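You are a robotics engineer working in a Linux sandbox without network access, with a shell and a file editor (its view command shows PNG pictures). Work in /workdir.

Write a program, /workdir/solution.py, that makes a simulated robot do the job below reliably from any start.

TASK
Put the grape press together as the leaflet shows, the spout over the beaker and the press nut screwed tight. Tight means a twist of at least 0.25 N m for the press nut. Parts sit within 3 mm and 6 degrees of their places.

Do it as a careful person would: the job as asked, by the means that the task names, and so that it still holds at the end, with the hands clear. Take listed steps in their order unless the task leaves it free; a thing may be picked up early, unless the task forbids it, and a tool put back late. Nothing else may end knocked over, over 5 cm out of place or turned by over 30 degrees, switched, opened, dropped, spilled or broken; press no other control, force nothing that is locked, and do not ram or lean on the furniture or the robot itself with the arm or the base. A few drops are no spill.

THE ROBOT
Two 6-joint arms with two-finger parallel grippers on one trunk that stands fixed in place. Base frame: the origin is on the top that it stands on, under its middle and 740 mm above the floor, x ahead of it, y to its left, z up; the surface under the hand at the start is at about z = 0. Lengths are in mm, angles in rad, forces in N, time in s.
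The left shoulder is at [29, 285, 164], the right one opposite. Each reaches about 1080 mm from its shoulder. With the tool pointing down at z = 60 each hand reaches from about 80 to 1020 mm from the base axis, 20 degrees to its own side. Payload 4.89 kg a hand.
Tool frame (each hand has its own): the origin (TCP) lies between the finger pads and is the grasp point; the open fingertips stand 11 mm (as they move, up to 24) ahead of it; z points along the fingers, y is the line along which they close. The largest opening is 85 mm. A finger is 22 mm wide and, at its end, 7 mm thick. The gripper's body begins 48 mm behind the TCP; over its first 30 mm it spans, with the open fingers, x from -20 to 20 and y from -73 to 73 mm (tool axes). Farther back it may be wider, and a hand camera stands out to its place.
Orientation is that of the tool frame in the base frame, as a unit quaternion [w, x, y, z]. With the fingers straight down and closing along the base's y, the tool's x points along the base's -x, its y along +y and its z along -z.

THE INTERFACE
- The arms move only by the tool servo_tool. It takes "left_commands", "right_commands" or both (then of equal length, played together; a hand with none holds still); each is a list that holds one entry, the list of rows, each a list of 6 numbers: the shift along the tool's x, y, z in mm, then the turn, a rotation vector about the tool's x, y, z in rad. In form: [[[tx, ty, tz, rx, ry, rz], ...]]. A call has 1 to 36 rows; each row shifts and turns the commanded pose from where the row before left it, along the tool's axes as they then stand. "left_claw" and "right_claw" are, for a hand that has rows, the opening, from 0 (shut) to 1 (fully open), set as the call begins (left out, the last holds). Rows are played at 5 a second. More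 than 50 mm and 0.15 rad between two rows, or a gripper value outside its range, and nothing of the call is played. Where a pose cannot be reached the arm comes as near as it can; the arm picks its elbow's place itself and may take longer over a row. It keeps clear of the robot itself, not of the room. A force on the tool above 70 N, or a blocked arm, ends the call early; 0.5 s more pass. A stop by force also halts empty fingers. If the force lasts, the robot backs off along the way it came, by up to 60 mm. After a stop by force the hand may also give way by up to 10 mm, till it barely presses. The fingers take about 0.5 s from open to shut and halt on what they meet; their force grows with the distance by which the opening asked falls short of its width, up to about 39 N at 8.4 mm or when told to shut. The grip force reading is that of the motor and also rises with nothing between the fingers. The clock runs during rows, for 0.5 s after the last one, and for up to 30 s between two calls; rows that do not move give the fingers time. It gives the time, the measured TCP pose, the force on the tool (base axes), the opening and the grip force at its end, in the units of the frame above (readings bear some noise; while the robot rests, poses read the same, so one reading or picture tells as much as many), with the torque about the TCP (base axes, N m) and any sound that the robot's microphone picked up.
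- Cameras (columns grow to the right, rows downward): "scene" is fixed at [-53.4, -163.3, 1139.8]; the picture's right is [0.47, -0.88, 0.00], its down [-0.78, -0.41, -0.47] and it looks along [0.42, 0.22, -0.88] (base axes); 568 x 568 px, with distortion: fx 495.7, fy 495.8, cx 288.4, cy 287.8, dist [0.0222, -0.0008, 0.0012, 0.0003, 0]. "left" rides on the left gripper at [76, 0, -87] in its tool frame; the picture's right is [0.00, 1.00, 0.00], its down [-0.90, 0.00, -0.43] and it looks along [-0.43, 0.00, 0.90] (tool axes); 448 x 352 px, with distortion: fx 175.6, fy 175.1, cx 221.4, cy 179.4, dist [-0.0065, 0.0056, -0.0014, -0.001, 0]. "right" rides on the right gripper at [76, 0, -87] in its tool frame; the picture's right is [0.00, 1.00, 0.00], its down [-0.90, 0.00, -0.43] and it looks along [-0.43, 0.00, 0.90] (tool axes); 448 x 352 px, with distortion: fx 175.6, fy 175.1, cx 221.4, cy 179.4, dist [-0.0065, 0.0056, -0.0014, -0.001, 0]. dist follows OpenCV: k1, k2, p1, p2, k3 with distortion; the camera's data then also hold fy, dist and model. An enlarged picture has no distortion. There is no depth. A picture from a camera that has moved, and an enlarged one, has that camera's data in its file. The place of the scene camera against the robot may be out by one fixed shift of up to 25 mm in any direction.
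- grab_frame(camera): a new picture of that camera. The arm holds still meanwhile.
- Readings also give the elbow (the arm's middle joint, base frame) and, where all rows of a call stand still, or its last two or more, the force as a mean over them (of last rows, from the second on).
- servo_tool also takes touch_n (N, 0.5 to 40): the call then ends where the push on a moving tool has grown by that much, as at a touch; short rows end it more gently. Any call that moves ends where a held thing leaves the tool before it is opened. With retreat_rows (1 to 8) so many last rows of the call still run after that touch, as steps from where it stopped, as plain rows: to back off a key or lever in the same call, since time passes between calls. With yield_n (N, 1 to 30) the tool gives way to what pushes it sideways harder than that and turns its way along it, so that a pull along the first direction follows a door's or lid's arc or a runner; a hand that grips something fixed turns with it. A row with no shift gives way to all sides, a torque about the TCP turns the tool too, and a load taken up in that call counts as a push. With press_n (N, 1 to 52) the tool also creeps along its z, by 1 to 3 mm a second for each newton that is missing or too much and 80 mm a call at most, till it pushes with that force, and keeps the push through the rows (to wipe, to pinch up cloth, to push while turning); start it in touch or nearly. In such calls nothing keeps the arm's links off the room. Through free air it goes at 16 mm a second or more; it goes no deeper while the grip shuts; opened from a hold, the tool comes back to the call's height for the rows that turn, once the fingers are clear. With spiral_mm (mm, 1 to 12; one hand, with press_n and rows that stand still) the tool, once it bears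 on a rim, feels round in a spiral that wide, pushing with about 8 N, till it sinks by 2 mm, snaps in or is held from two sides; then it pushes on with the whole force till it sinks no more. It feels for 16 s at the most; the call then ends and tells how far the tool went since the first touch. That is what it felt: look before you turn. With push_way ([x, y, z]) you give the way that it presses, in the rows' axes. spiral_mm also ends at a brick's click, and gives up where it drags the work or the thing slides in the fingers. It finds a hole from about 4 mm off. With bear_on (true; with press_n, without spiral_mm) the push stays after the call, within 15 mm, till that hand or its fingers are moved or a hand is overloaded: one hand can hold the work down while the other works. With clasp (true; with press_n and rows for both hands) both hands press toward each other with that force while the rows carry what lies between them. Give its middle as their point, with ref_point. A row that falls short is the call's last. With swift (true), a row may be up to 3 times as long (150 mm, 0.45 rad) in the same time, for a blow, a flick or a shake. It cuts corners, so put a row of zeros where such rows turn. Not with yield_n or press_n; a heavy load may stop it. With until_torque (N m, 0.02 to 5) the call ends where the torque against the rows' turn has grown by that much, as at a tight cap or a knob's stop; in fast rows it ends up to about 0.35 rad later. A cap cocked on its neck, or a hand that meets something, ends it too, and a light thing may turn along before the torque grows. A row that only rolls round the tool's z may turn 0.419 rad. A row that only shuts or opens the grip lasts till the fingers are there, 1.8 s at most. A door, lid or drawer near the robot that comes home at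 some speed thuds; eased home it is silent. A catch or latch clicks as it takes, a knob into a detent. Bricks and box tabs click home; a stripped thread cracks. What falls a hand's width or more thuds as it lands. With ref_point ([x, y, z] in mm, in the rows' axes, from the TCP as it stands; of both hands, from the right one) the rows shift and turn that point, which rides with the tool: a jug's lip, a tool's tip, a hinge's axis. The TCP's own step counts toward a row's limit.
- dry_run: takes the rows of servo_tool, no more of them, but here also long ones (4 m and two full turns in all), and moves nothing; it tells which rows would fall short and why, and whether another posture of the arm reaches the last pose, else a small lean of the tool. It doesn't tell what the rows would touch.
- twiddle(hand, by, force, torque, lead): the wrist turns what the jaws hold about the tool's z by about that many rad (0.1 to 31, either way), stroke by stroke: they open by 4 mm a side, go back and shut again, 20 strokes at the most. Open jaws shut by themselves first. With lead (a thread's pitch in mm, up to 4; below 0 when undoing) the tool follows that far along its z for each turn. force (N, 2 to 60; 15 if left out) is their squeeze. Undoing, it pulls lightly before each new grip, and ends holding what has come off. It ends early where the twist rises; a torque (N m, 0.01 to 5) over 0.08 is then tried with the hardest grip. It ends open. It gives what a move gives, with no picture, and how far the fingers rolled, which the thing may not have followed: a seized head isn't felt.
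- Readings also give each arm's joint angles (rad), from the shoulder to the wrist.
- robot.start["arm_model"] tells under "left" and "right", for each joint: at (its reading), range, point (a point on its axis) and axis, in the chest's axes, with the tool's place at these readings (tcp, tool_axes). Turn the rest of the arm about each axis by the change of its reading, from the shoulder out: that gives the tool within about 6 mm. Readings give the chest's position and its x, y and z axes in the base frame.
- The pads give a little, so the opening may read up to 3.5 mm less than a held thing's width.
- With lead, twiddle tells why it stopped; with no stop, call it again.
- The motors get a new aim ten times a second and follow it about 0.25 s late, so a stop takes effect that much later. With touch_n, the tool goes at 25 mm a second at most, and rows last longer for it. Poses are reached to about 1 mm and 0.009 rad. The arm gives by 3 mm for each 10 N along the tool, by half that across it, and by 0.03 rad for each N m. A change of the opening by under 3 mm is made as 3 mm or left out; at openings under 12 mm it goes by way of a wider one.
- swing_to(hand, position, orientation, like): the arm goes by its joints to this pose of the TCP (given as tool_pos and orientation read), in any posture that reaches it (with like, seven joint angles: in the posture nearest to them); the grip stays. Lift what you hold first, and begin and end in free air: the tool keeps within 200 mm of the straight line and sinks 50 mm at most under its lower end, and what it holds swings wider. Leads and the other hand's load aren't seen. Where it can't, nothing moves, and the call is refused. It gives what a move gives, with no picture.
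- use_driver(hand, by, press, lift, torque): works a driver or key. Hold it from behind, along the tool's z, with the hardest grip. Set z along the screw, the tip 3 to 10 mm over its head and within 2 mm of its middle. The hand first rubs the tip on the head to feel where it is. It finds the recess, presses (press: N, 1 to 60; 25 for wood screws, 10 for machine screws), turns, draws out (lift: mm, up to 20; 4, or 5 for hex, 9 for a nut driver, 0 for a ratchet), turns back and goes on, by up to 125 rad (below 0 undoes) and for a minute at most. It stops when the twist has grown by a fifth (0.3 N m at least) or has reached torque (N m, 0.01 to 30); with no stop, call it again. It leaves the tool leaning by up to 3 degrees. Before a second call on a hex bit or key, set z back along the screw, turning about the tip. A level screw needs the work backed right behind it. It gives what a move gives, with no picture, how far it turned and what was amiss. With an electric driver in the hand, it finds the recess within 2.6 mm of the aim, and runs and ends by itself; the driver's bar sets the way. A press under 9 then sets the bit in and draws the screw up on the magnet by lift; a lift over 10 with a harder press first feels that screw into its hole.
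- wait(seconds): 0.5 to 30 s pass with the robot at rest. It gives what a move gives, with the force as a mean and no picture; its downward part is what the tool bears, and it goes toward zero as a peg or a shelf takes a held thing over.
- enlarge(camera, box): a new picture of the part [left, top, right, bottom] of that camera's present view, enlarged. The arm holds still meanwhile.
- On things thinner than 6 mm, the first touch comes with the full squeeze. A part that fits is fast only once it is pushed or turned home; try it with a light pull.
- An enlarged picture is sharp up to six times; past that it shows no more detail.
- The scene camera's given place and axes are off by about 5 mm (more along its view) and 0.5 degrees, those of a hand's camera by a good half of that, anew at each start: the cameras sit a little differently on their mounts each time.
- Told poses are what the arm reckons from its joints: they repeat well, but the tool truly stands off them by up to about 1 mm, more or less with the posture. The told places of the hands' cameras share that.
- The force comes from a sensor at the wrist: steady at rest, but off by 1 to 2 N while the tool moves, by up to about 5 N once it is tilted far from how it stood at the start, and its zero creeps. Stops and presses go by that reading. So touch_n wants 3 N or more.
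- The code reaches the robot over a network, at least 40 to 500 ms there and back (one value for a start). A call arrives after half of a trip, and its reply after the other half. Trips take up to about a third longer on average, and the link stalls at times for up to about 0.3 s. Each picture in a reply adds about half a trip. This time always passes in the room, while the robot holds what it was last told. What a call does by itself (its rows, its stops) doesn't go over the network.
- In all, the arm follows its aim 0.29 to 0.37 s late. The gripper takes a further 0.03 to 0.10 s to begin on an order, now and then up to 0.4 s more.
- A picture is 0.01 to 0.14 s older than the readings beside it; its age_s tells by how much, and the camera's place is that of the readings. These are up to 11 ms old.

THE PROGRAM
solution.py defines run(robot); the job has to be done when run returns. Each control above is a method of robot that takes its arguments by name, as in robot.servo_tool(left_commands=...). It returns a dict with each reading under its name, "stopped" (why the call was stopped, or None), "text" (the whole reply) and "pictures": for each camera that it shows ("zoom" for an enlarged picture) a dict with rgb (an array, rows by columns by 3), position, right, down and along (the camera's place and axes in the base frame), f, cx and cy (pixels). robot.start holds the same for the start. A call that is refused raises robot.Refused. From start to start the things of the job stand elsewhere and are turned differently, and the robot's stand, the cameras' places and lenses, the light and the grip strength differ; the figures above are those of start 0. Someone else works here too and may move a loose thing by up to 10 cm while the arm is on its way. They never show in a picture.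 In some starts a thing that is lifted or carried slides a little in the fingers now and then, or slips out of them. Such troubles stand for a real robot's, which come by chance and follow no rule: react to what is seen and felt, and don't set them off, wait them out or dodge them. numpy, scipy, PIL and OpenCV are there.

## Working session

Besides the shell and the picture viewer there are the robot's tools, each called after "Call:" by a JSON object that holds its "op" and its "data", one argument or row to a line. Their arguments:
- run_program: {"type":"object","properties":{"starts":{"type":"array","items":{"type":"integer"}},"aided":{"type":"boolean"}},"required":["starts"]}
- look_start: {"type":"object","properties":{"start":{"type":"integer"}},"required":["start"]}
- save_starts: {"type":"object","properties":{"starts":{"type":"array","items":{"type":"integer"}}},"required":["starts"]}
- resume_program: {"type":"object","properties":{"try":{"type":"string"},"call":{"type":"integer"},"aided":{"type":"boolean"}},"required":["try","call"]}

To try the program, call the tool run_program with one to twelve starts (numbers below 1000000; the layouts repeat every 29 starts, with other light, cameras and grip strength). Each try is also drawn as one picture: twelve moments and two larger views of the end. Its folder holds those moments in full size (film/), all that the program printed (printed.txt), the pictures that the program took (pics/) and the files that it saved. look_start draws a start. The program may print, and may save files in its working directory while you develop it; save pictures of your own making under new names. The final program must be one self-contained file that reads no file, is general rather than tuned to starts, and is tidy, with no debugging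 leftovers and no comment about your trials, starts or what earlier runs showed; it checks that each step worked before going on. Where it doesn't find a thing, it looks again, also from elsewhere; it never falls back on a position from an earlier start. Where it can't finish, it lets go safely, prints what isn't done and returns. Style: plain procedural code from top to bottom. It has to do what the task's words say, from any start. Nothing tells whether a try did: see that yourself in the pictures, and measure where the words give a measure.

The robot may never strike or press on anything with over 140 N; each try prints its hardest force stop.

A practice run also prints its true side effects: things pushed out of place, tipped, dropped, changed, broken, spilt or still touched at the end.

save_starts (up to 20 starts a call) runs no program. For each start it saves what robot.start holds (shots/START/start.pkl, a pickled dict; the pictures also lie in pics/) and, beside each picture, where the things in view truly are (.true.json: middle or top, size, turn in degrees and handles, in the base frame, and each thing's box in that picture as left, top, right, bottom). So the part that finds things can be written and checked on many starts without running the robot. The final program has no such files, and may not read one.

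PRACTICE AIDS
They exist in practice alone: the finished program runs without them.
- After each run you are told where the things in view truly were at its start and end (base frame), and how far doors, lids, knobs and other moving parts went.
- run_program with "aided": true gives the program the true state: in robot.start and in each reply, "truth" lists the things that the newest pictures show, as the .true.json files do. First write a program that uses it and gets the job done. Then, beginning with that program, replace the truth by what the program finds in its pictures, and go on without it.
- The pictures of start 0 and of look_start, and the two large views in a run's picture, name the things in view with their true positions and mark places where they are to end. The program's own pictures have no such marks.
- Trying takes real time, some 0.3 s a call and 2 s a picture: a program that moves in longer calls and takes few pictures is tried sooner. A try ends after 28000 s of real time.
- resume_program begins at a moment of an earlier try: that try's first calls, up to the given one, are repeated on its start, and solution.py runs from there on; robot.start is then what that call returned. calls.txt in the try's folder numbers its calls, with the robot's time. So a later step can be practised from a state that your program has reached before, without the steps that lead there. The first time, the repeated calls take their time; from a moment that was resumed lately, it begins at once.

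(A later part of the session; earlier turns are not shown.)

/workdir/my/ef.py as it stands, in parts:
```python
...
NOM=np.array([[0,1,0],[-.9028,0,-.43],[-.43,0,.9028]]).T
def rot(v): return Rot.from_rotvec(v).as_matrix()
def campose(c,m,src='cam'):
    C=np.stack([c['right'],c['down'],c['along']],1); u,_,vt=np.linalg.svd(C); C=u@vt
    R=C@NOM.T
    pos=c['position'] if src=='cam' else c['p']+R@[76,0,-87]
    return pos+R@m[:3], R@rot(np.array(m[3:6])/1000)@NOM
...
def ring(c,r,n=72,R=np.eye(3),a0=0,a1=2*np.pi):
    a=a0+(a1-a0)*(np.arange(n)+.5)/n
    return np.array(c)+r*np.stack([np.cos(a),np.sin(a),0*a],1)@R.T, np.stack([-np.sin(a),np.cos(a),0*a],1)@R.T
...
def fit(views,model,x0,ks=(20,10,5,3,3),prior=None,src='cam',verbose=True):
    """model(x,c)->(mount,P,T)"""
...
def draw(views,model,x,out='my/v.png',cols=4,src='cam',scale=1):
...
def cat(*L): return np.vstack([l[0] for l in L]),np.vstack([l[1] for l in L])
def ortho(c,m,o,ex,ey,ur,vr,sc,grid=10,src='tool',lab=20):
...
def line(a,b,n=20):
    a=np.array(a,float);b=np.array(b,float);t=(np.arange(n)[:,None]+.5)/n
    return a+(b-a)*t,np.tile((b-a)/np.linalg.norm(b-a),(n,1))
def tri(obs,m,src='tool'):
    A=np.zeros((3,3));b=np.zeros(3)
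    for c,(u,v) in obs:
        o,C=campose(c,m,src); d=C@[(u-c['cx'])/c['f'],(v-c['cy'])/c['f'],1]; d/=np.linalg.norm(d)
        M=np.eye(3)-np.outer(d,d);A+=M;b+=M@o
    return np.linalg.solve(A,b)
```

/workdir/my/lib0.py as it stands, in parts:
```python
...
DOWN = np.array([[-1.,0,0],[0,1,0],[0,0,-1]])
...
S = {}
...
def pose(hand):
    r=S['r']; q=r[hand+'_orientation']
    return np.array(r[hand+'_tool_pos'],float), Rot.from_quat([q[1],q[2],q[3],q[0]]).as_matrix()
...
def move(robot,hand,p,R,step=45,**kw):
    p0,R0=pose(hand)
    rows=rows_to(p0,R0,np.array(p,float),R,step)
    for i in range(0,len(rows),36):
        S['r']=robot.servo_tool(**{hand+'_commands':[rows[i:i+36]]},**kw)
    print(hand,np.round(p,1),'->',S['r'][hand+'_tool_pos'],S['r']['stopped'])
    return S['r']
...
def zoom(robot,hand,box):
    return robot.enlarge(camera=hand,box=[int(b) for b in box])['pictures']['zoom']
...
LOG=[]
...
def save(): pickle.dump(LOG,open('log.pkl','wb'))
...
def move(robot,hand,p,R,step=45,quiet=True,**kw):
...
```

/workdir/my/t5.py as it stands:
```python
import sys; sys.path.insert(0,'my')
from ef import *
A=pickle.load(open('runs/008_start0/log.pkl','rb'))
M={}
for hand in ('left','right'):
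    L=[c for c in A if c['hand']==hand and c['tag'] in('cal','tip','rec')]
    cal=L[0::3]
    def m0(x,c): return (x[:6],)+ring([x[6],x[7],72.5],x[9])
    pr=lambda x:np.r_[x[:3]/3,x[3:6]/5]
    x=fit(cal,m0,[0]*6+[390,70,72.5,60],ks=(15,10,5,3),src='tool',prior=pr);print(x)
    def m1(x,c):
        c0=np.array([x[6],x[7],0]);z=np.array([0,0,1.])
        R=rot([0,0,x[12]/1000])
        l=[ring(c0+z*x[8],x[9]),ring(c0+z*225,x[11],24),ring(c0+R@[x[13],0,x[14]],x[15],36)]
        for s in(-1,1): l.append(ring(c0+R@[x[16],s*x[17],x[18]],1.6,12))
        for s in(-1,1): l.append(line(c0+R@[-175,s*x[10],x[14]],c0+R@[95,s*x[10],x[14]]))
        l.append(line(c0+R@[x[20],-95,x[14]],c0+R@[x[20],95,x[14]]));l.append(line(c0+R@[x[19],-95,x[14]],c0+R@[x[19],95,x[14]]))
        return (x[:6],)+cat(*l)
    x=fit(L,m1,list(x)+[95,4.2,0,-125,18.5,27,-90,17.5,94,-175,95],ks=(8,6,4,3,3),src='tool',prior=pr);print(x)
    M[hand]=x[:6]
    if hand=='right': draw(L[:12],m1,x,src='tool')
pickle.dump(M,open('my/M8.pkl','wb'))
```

View /workdir/my/v1.png

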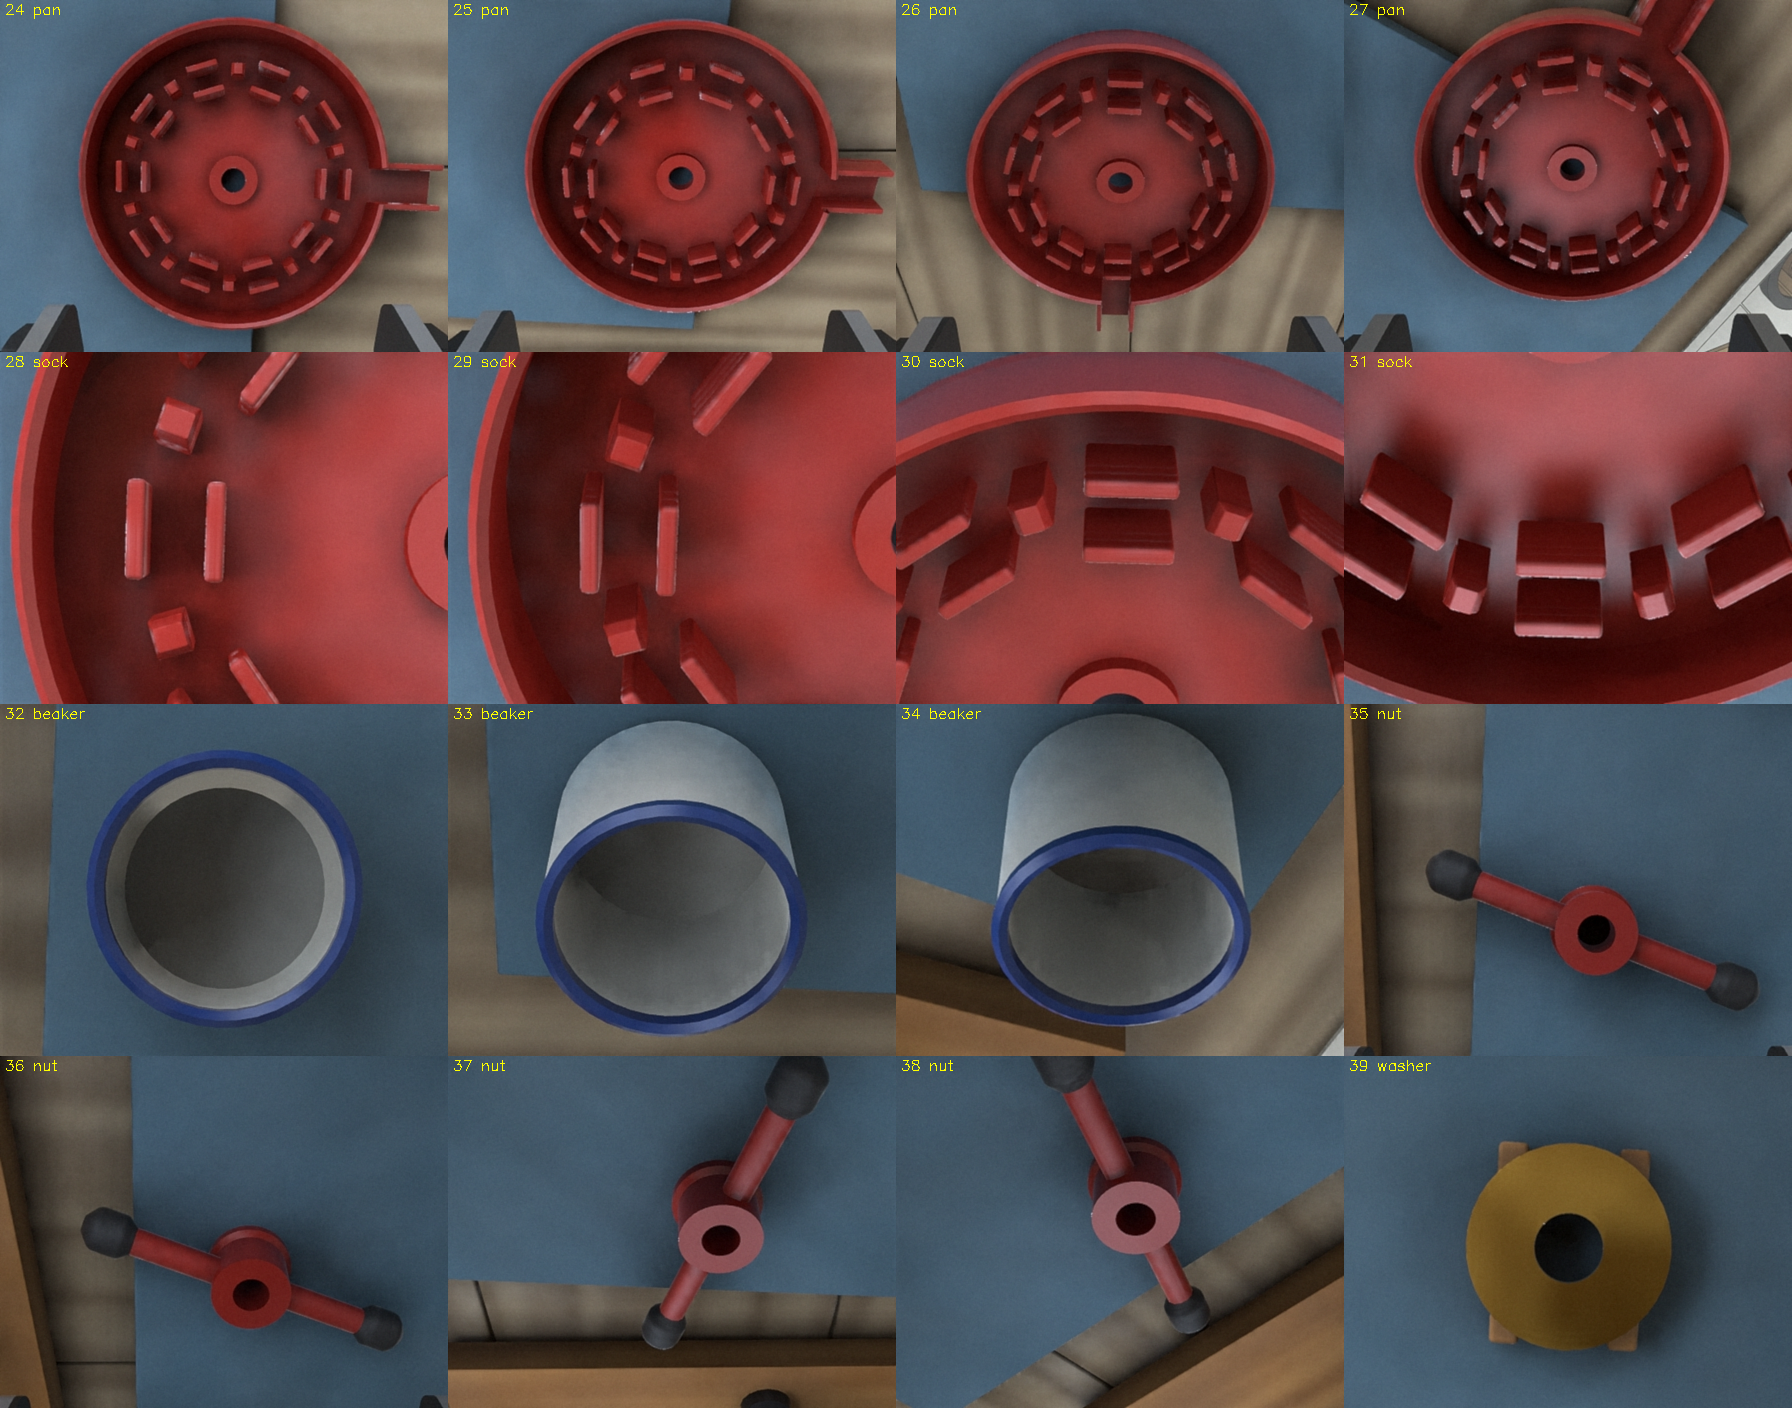

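View /workdir/my/v2.png

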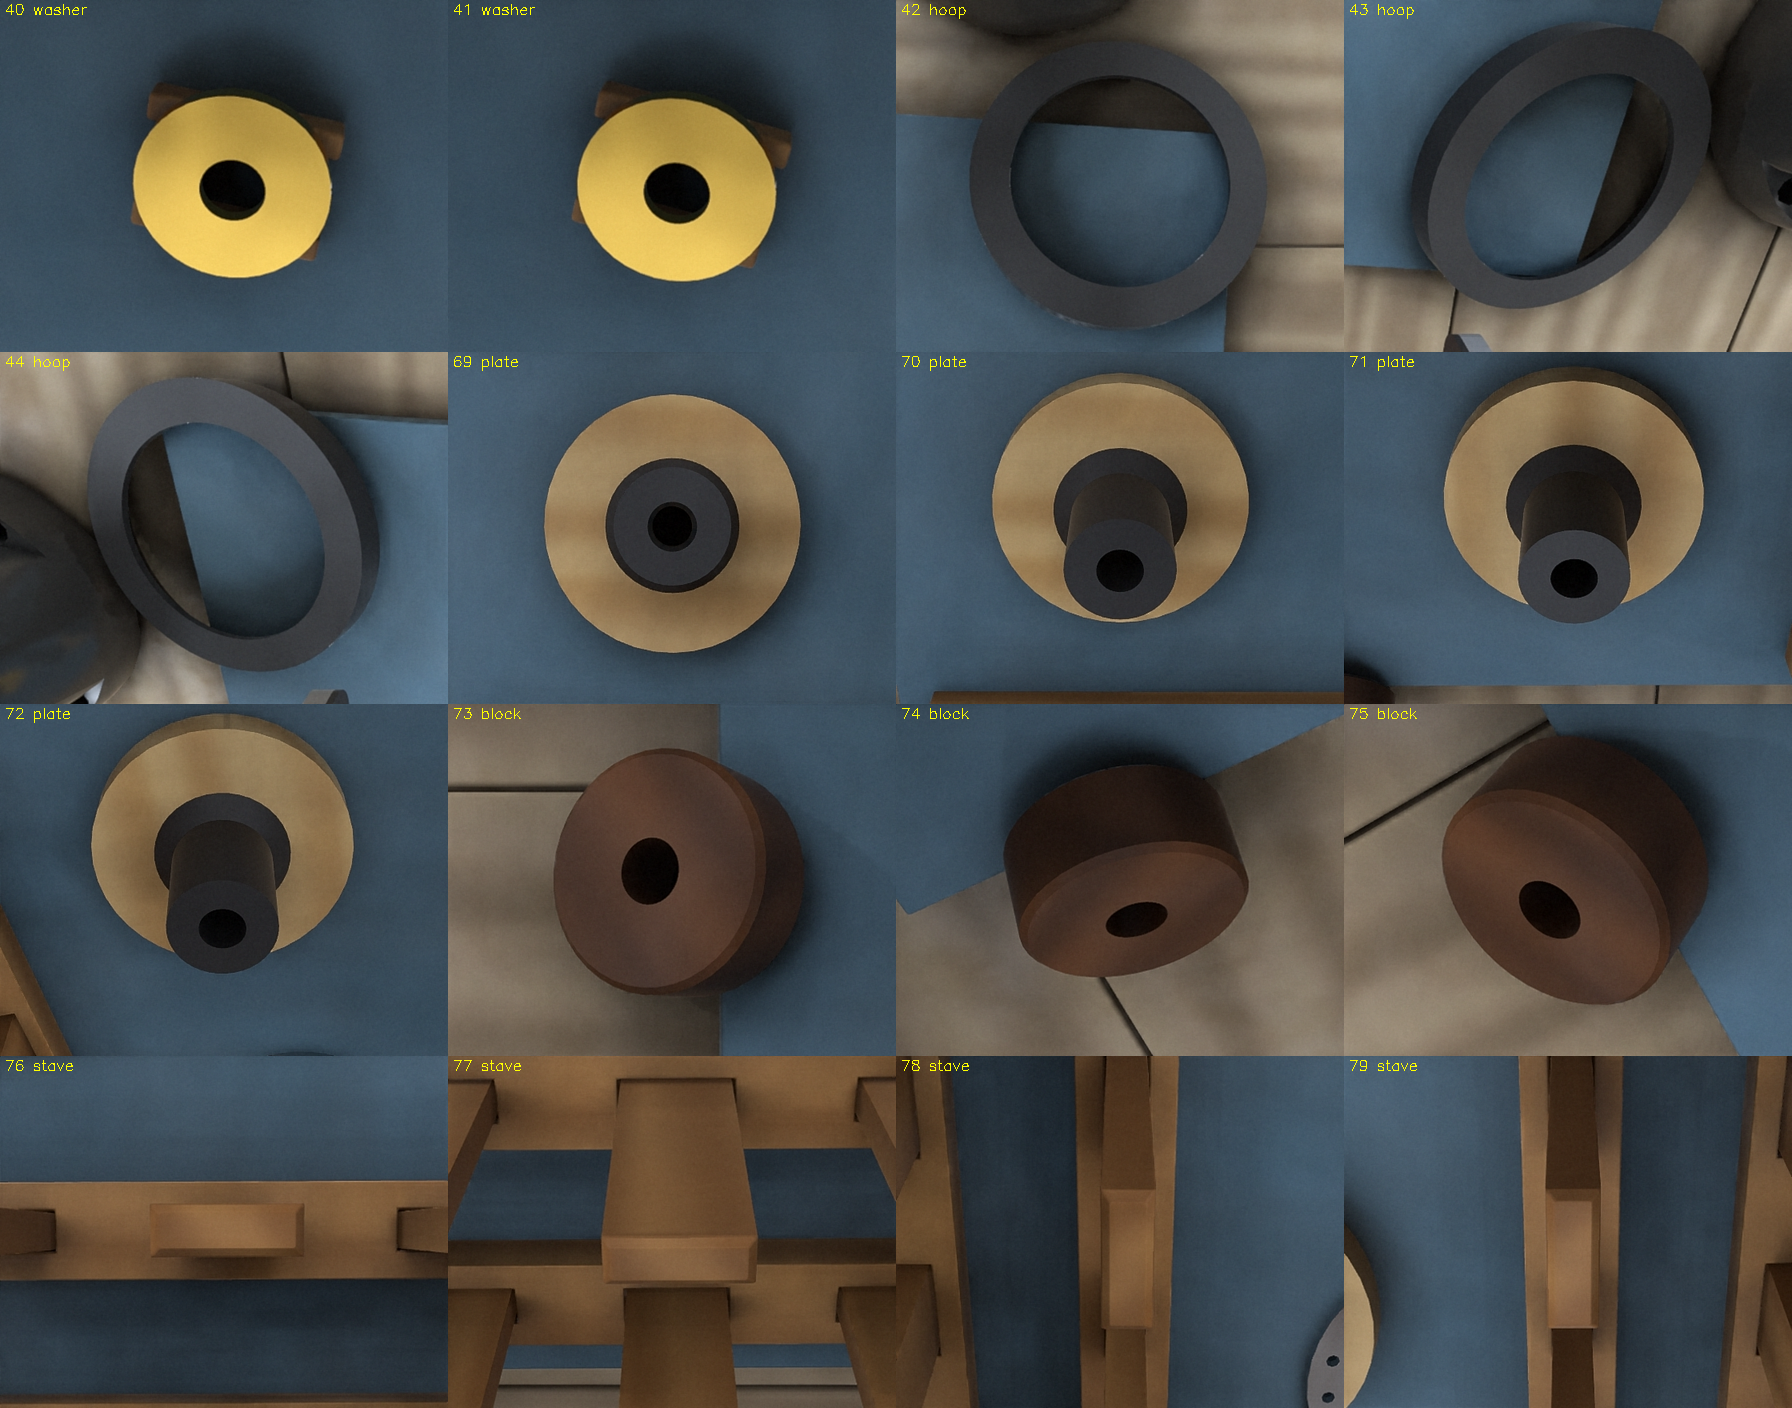

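```bash
cd /workdir; sed -i 's/    x=fit(L,m1,list(x)/    x[8]=73;x=fit(L,m1,list(x)/; s/-90,17.5,94/-88.4,16.8,94/' my/t5.py; python3 my/t5.py | grep -v med; cat > my/t6.py <<'E'
import sys; sys.path.insert(0,'my')
from ef import *
A=pickle.load(open('runs/008_start0/log.pkl','rb')); M=pickle.load(open('my/M8.pkl','rb'))
def T(*o):
    p=tri([(A[i],(u,v)) for i,u,v in o],M[A[o[0][0]]['hand']]); return p
def rings(idx,c0,RR,tilt=None,ks=(8,5,3,3),out=None):
    V=[A[i] for i in idx]; m=M[V[0]['hand']]
    def mod(x,c):
        R=rot([x[2]/100,x[3]/100,0]) if tilt is not None else np.eye(3)
        return (m,)+cat(*[ring(np.array([x[0],x[1],c0[2]])+R@[0,0,x[5+2*i]],x[4+2*i],48,R) for i in range(len(RR))])
    x0=np.r_[c0[:2],tilt if tilt is not None else [0,0],np.ravel(RR)]
    x=fit(V,mod,x0,ks=ks,src='tool',prior=lambda x:(x-x0)/20)
    print(V[0]['tag'],x[:2],'tilt',x[2:4]*.573,'(r,z)',[tuple(np.round(a+[0,c0[2]],2).tolist()) for a in x[4:].reshape(-1,2)])
    if out: draw(V,mod,x,out=out,src='tool')
    return x
c=T((24,233,180),(25,232,178),(26,224,182),(27,228,169));print(c)
rings([24,25,26,27],c,[(6.5,0),(12.8,0),(78.5,40-c[2]-1),(75,40-c[2])],ks=(6,4,3,3),out='my/a1.png')
c=T((32,225,185),(33,223,214),(34,225,228));print(c)
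rings([32,33,34],c,[(26,-1),(22.8,-1)],ks=(5,3,3))
c=T((35,251,228),(36,251,238),(37,272,184),(38,239,163));print(c)
rings([35,36,37,38],c,[(5.2,0),(13,0),(15,-20)],ks=(5,3,3),out='my/a2.png')
print('knobs',T((35,108,171),(36,108,176),(37,216,271),(38,290,254))-c,T((35,388,283),(36,378,272),(37,349,28))-c)
c=T((39,224,191),(40,232,189),(41,228,192));print(c)
rings([39,40,41],c,[(6.7,0),(20,0)],ks=(5,3,3))
c=T((42,223,182),(43,225,175),(44,223,179));print(c)
rings([42,43,44],c,[(48,0),(65,0)],tilt=[-5,-20],ks=(15,10,5,3,3),out='my/a3.png')
c=T((69,224,174),(70,224,218),(71,229,227),(72,222,224));print(c)
rings([69,70,71,72],c,[(6.7,0),(16,0),(21.5,-41),(42,-44)],ks=(6,4,3,3),out='my/a4.png')
c=T((73,202,167),(74,240,215),(75,205,205));print(c)
rings([73,74,75],c,[(6.7,0),(24,0),(25.5,-1.2)],tilt=[52,0],ks=(6,4,3,3),out='my/a5.png')
cv2.imwrite('my/v.png',np.vstack([cv2.imread(f'my/a{i}.png') for i in (1,2,3,5)]))
E
python3 my/t6.py
```

```text
[  3.96  -0.01  -6.1   -1.7    2.76   4.74 389.58  69.61 490.58  60.15]
[   4.42   -0.27   -6.85   -2.12    1.76    4.18  389.74   69.56   73.14   60.26   95.1     4.     -0.77 -125.7    19.41   27.14  -88.4    16.86   93.88 -175.86   94.73]
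[ -0.61  -0.53   0.56   0.55  -1.37  -2.03 390.29  70.71 480.45  60.15]
[  -0.21   -1.15   -0.22   -0.47   -2.29   -3.58  390.3    70.47   73.46   60.11   95.04    4.01    0.18 -125.38   19.22   27.1   -88.2    16.83   93.84 -175.41   95.02]
[403.17 484.98  22.19]
med res [0.31 0.23 0.11 0.12]
pan [403.08 485.07] tilt [ 0. -0.] (r,z) [(6.52, 22.68), (13.04, 22.5), (78.39, 38.44), (74.99, 38.6)]
[453.85 239.89  57.83]
med res [0.26 0.61 1.5 ]
beaker [453.98 239.85] tilt [ 0. -0.] (r,z) [(25.7, 56.66), (23.29, 57.78)]
[337.5  249.33  37.28]
med res [0.51 0.19 0.11 0.35]
nut [337.76 249.43] tilt [ 0. -0.] (r,z) [(6.35, 37.61), (14.14, 37.56), (16.22, 17.5)]
knobs [-19.67 -49.43  -8.34] [20.19 49.51 -8.38]
[228.97 322.65  26.16]
med res [0.08 0.15 1.24]
washer [229.15 322.7 ] tilt [ 0. -0.] (r,z) [(6.69, 26.64), (20.15, 26.63)]
[206.93 462.62  23.14]
med res [0.39 0.13 0.22]
hoop [210.11 463.03] tilt [-6.64 -9.9 ] (r,z) [(47.43, 31.13), (64.08, 31.14)]
[ 359.27 -274.59   68.87]
med res [0.88 0.28 0.39 0.22]
plate [ 359.47 -274.51] tilt [-0.  0.] (r,z) [(6.71, 68.88), (16.03, 68.79), (21.98, 27.69), (42.07, 27.74)]
[ 261.02 -380.11   30.43]
med res [0.69 0.57 0.81]
block [ 261.   -380.09] tilt [29.7  0.4] (r,z) [(6.73, 30.67), (23.59, 30.71), (25.09, 29.22)]
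```

View /workdir/my/v.png

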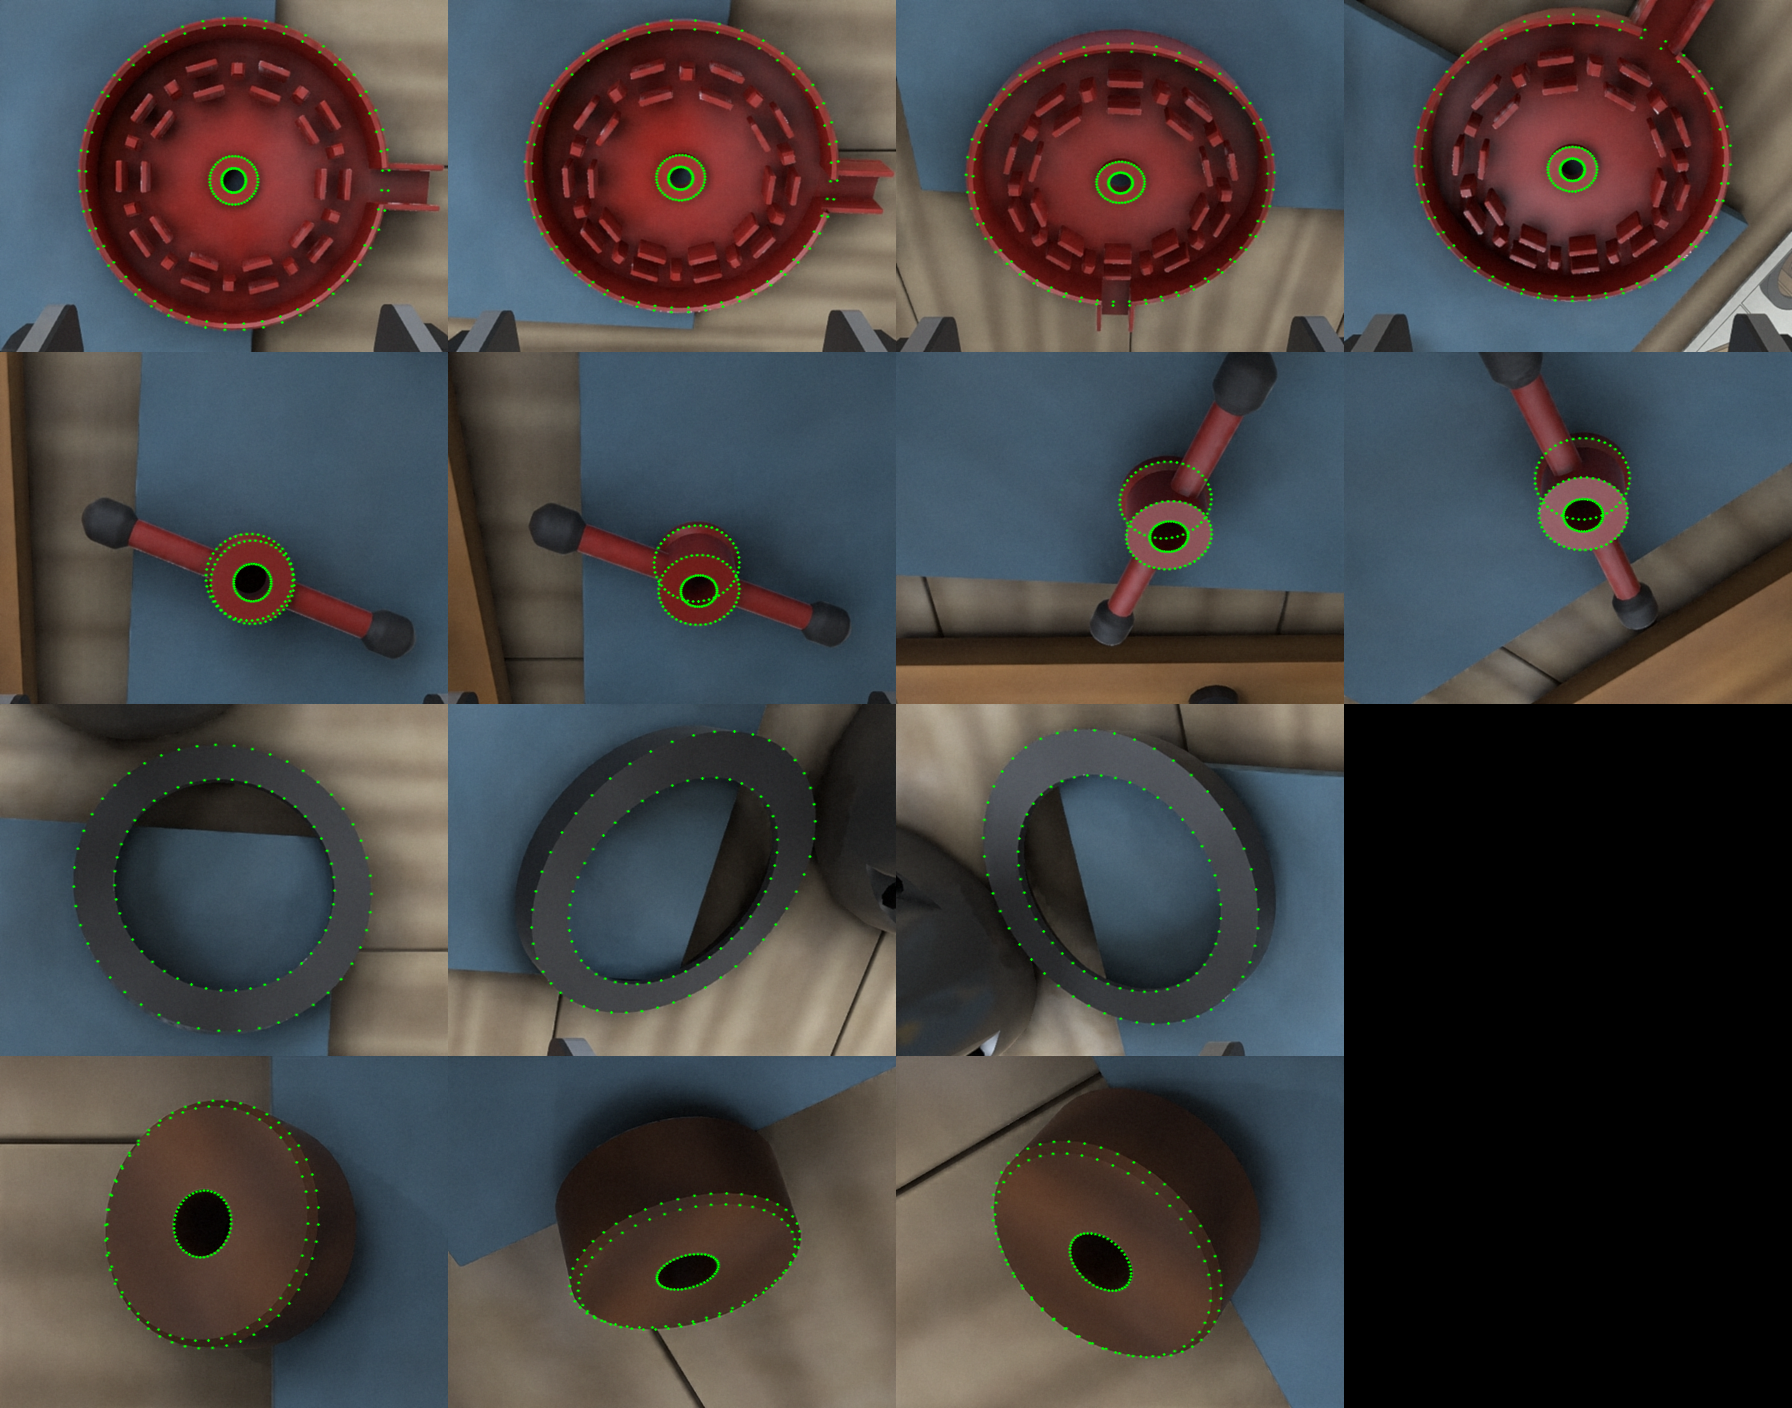

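```bash
cd /workdir; cat > my/t7.py <<'E'
import sys; sys.path.insert(0,'my')
from ef import *
A=pickle.load(open('runs/008_start0/log.pkl','rb')); M=pickle.load(open('my/M8.pkl','rb'))
def T(*o):
    p=tri([(A[i],(u,v)) for i,u,v in o],M[A[o[0][0]]['hand']]); return p
c=np.array([403.08,485.07,0])
print('outer wall top',T((28,137,176),(29,142,185),(30,235,140),(31,214,274))-c)
print('inner wall top',T((28,215,179),(29,219,188),(30,232,206),(31,217,219))-c)
print('post',T((28,178,73),(29,179,96),(30,135,168),(31,308,255))-c,T((28,170,282),(29,175,287),(30,336,174),(31,121,250))-c)
R=rot([0,0,np.radians(-2)])
ims=[]
for i in (28,29):
    A[i]['rgb']=(255*(A[i]['rgb']/255.)**0.7).astype(np.uint8)
    ims.append(ortho(A[i],M['left'],c+[0,0,32],-R[:,1],R[:,0],(35,85),(-25,25),12,grid=2,lab=4))
ims.append(ortho(A[24],M['left'],c+[0,0,37],R[:,1],R[:,0],(65,115),(-25,25),12,grid=2,lab=4))
cv2.imwrite('my/v.png',np.hstack(ims)[...,::-1])
E
python3 my/t7.py
```

```text
outer wall top [ -2.77 -58.77  33.47]
inner wall top [ -2.28 -46.19  34.19]
post [ -1.6 -53.   32.6] [ -4.95 -52.54  51.22]
```

View /workdir/my/v.png

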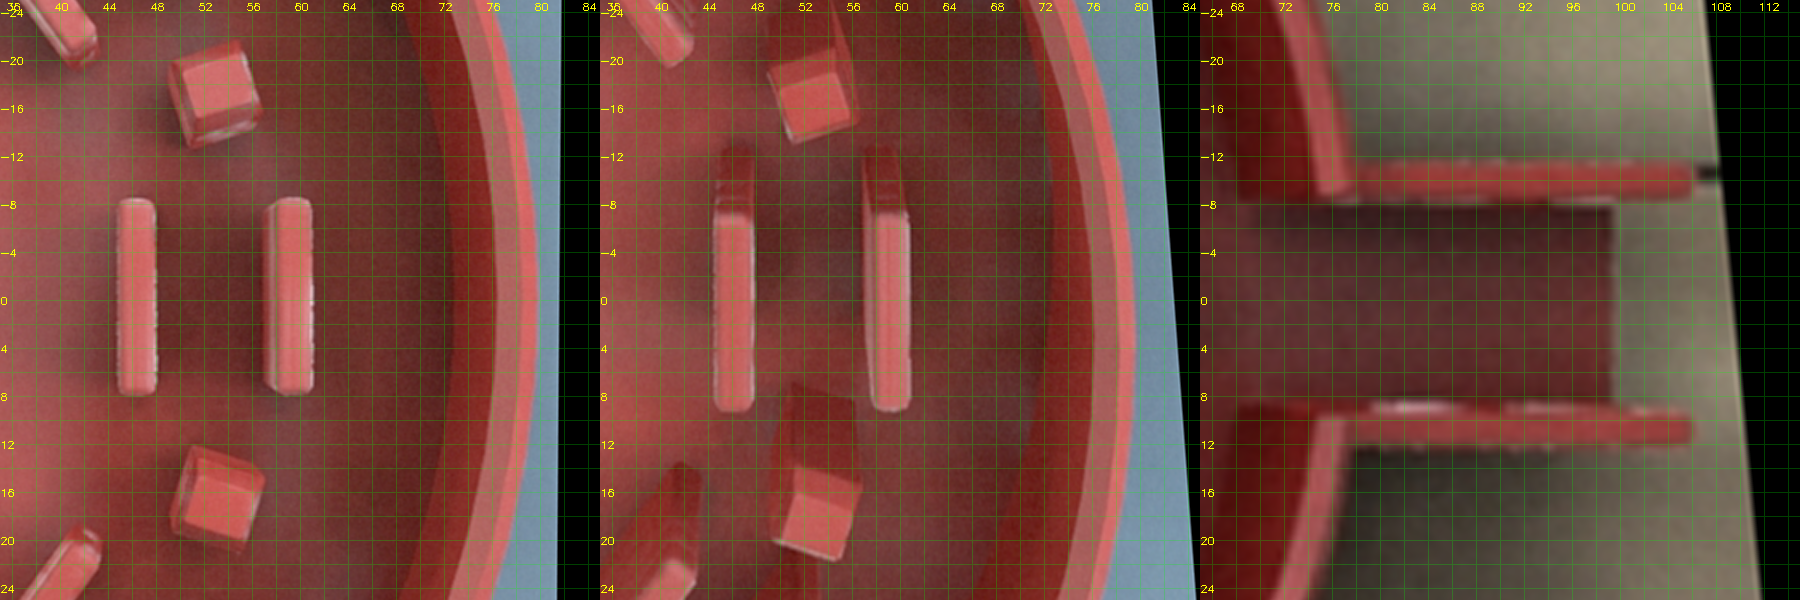

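```bash
cd /workdir; python3 - <<'E'
import re
s=open('my/ef.py').read()
s=s.replace("    R=C@NOM.T\n","    R=C@NOM.T if src!='quat' else c['R']\n")
open('my/ef.py','w').write(s)
E
cat > my/t8.py <<'E'
import sys; sys.path.insert(0,'my')
from ef import *
A=pickle.load(open('runs/008_start0/log.pkl','rb')); M=pickle.load(open('my/M8.pkl','rb'))
for hand in ('left','right'):
  L=[c for c in A if c['hand']==hand and c['tag'] in('cal','tip','rec')]
  print(np.mean([Rot.from_matrix(campose(c,np.zeros(6),'tool')[1]@NOM.T@c['R'].T).as_rotvec()*1000 for c in L],0),np.std([Rot.from_matrix(campose(c,np.zeros(6),'tool')[1]@NOM.T@c['R'].T).as_rotvec()*1000 for c in L],0),np.mean([campose(c,np.zeros(6),'cam')[0]-campose(c,np.zeros(6),'tool')[0] for c in L],0))
  for src in ('tool','quat','cam'):
    pr=lambda x:np.r_[x[:3]/3,x[3:6]/5]
    def m1(x,c):
        c0=np.array([x[6],x[7],0]);z=np.array([0,0,1.])
        R=rot([0,0,x[10]/1000])
        l=[ring(c0+z*73.2,60.1),ring(np.array([x[8],x[9],225]),4,24),ring(c0+R@[-125.5,0,19.2],27.1,36)]
        for s in(-1,1): l.append(ring(c0+R@[-88.3,s*16.85,93.9],1.6,12))
        for s in(-1,1): l.append(line(c0+R@[-175,s*95,19.2],c0+R@[95,s*95,19.2]))
        return (x[:6],)+cat(*l)
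    o=np.array([390,70.])+(0 if src!='cam' else np.mean([campose(c,np.zeros(6),'cam')[0]-campose(c,np.zeros(6),'tool')[0] for c in L],0)[:2])
    x=fit(L,m1,np.r_[M[hand],o,o,0],ks=(8,6,4,3,3),src=src,prior=pr,verbose=False);print(hand,src,x)
E
python3 my/t8.py
cat my/lib0.py > solution.py; cat >> solution.py <<'E'
def shot(robot,hand,tag,box):
    p,R=pose(hand)
    z=dict(zoom(robot,hand,box)); z.update(tag=tag,hand=hand,p=p,R=R); LOG.append(z)
def run(robot):
    S['r']=robot.start
    for hand in ('left','right'):
        p,R=pose(hand); move(robot,hand,[p[0],p[1],400],R)
    move(robot,'right',[350,-280,400],DOWN)
    move(robot,'left',[350,50,400],DOWN); shot(robot,'left','mid',[92,0,352,204])
    move(robot,'left',[350,370,400],DOWN); shot(robot,'left','left',[92,0,352,204])
    shot(robot,'right','right',[92,0,352,204])
    save()
E
```

```text
[1.18 0.97 1.39] [0.84 0.8  0.74] [ 0.76  0.66 -0.32]
left tool [  4.19  -0.24  -6.7   -2.17   2.44   4.78 389.59  69.61 389.91  69.47  -0.96]
left quat [  4.1   -0.55  -6.56  -2.86   2.45   2.08 389.89  69.41 389.97  69.43  -0.02]
left cam [  3.73  -0.4   -6.71  -2.18   2.78   4.21 390.51  70.24 390.73  70.14  -0.27]
[1.11 1.05 1.18] [1.09 0.75 1.11] [-1.73  0.96 -0.06]
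right tool [ -0.28  -1.21  -0.13  -0.86  -2.06  -3.6  390.36  70.73 390.28  70.36   1.84]
right quat [ -0.33  -1.1    0.09  -1.72  -2.45  -1.08 390.67  70.49 390.34  70.31  -1.74]
right cam [ -0.81  -1.31   0.01  -0.91  -1.94  -2.24 388.84  71.58 388.75  71.16   0.63]
```

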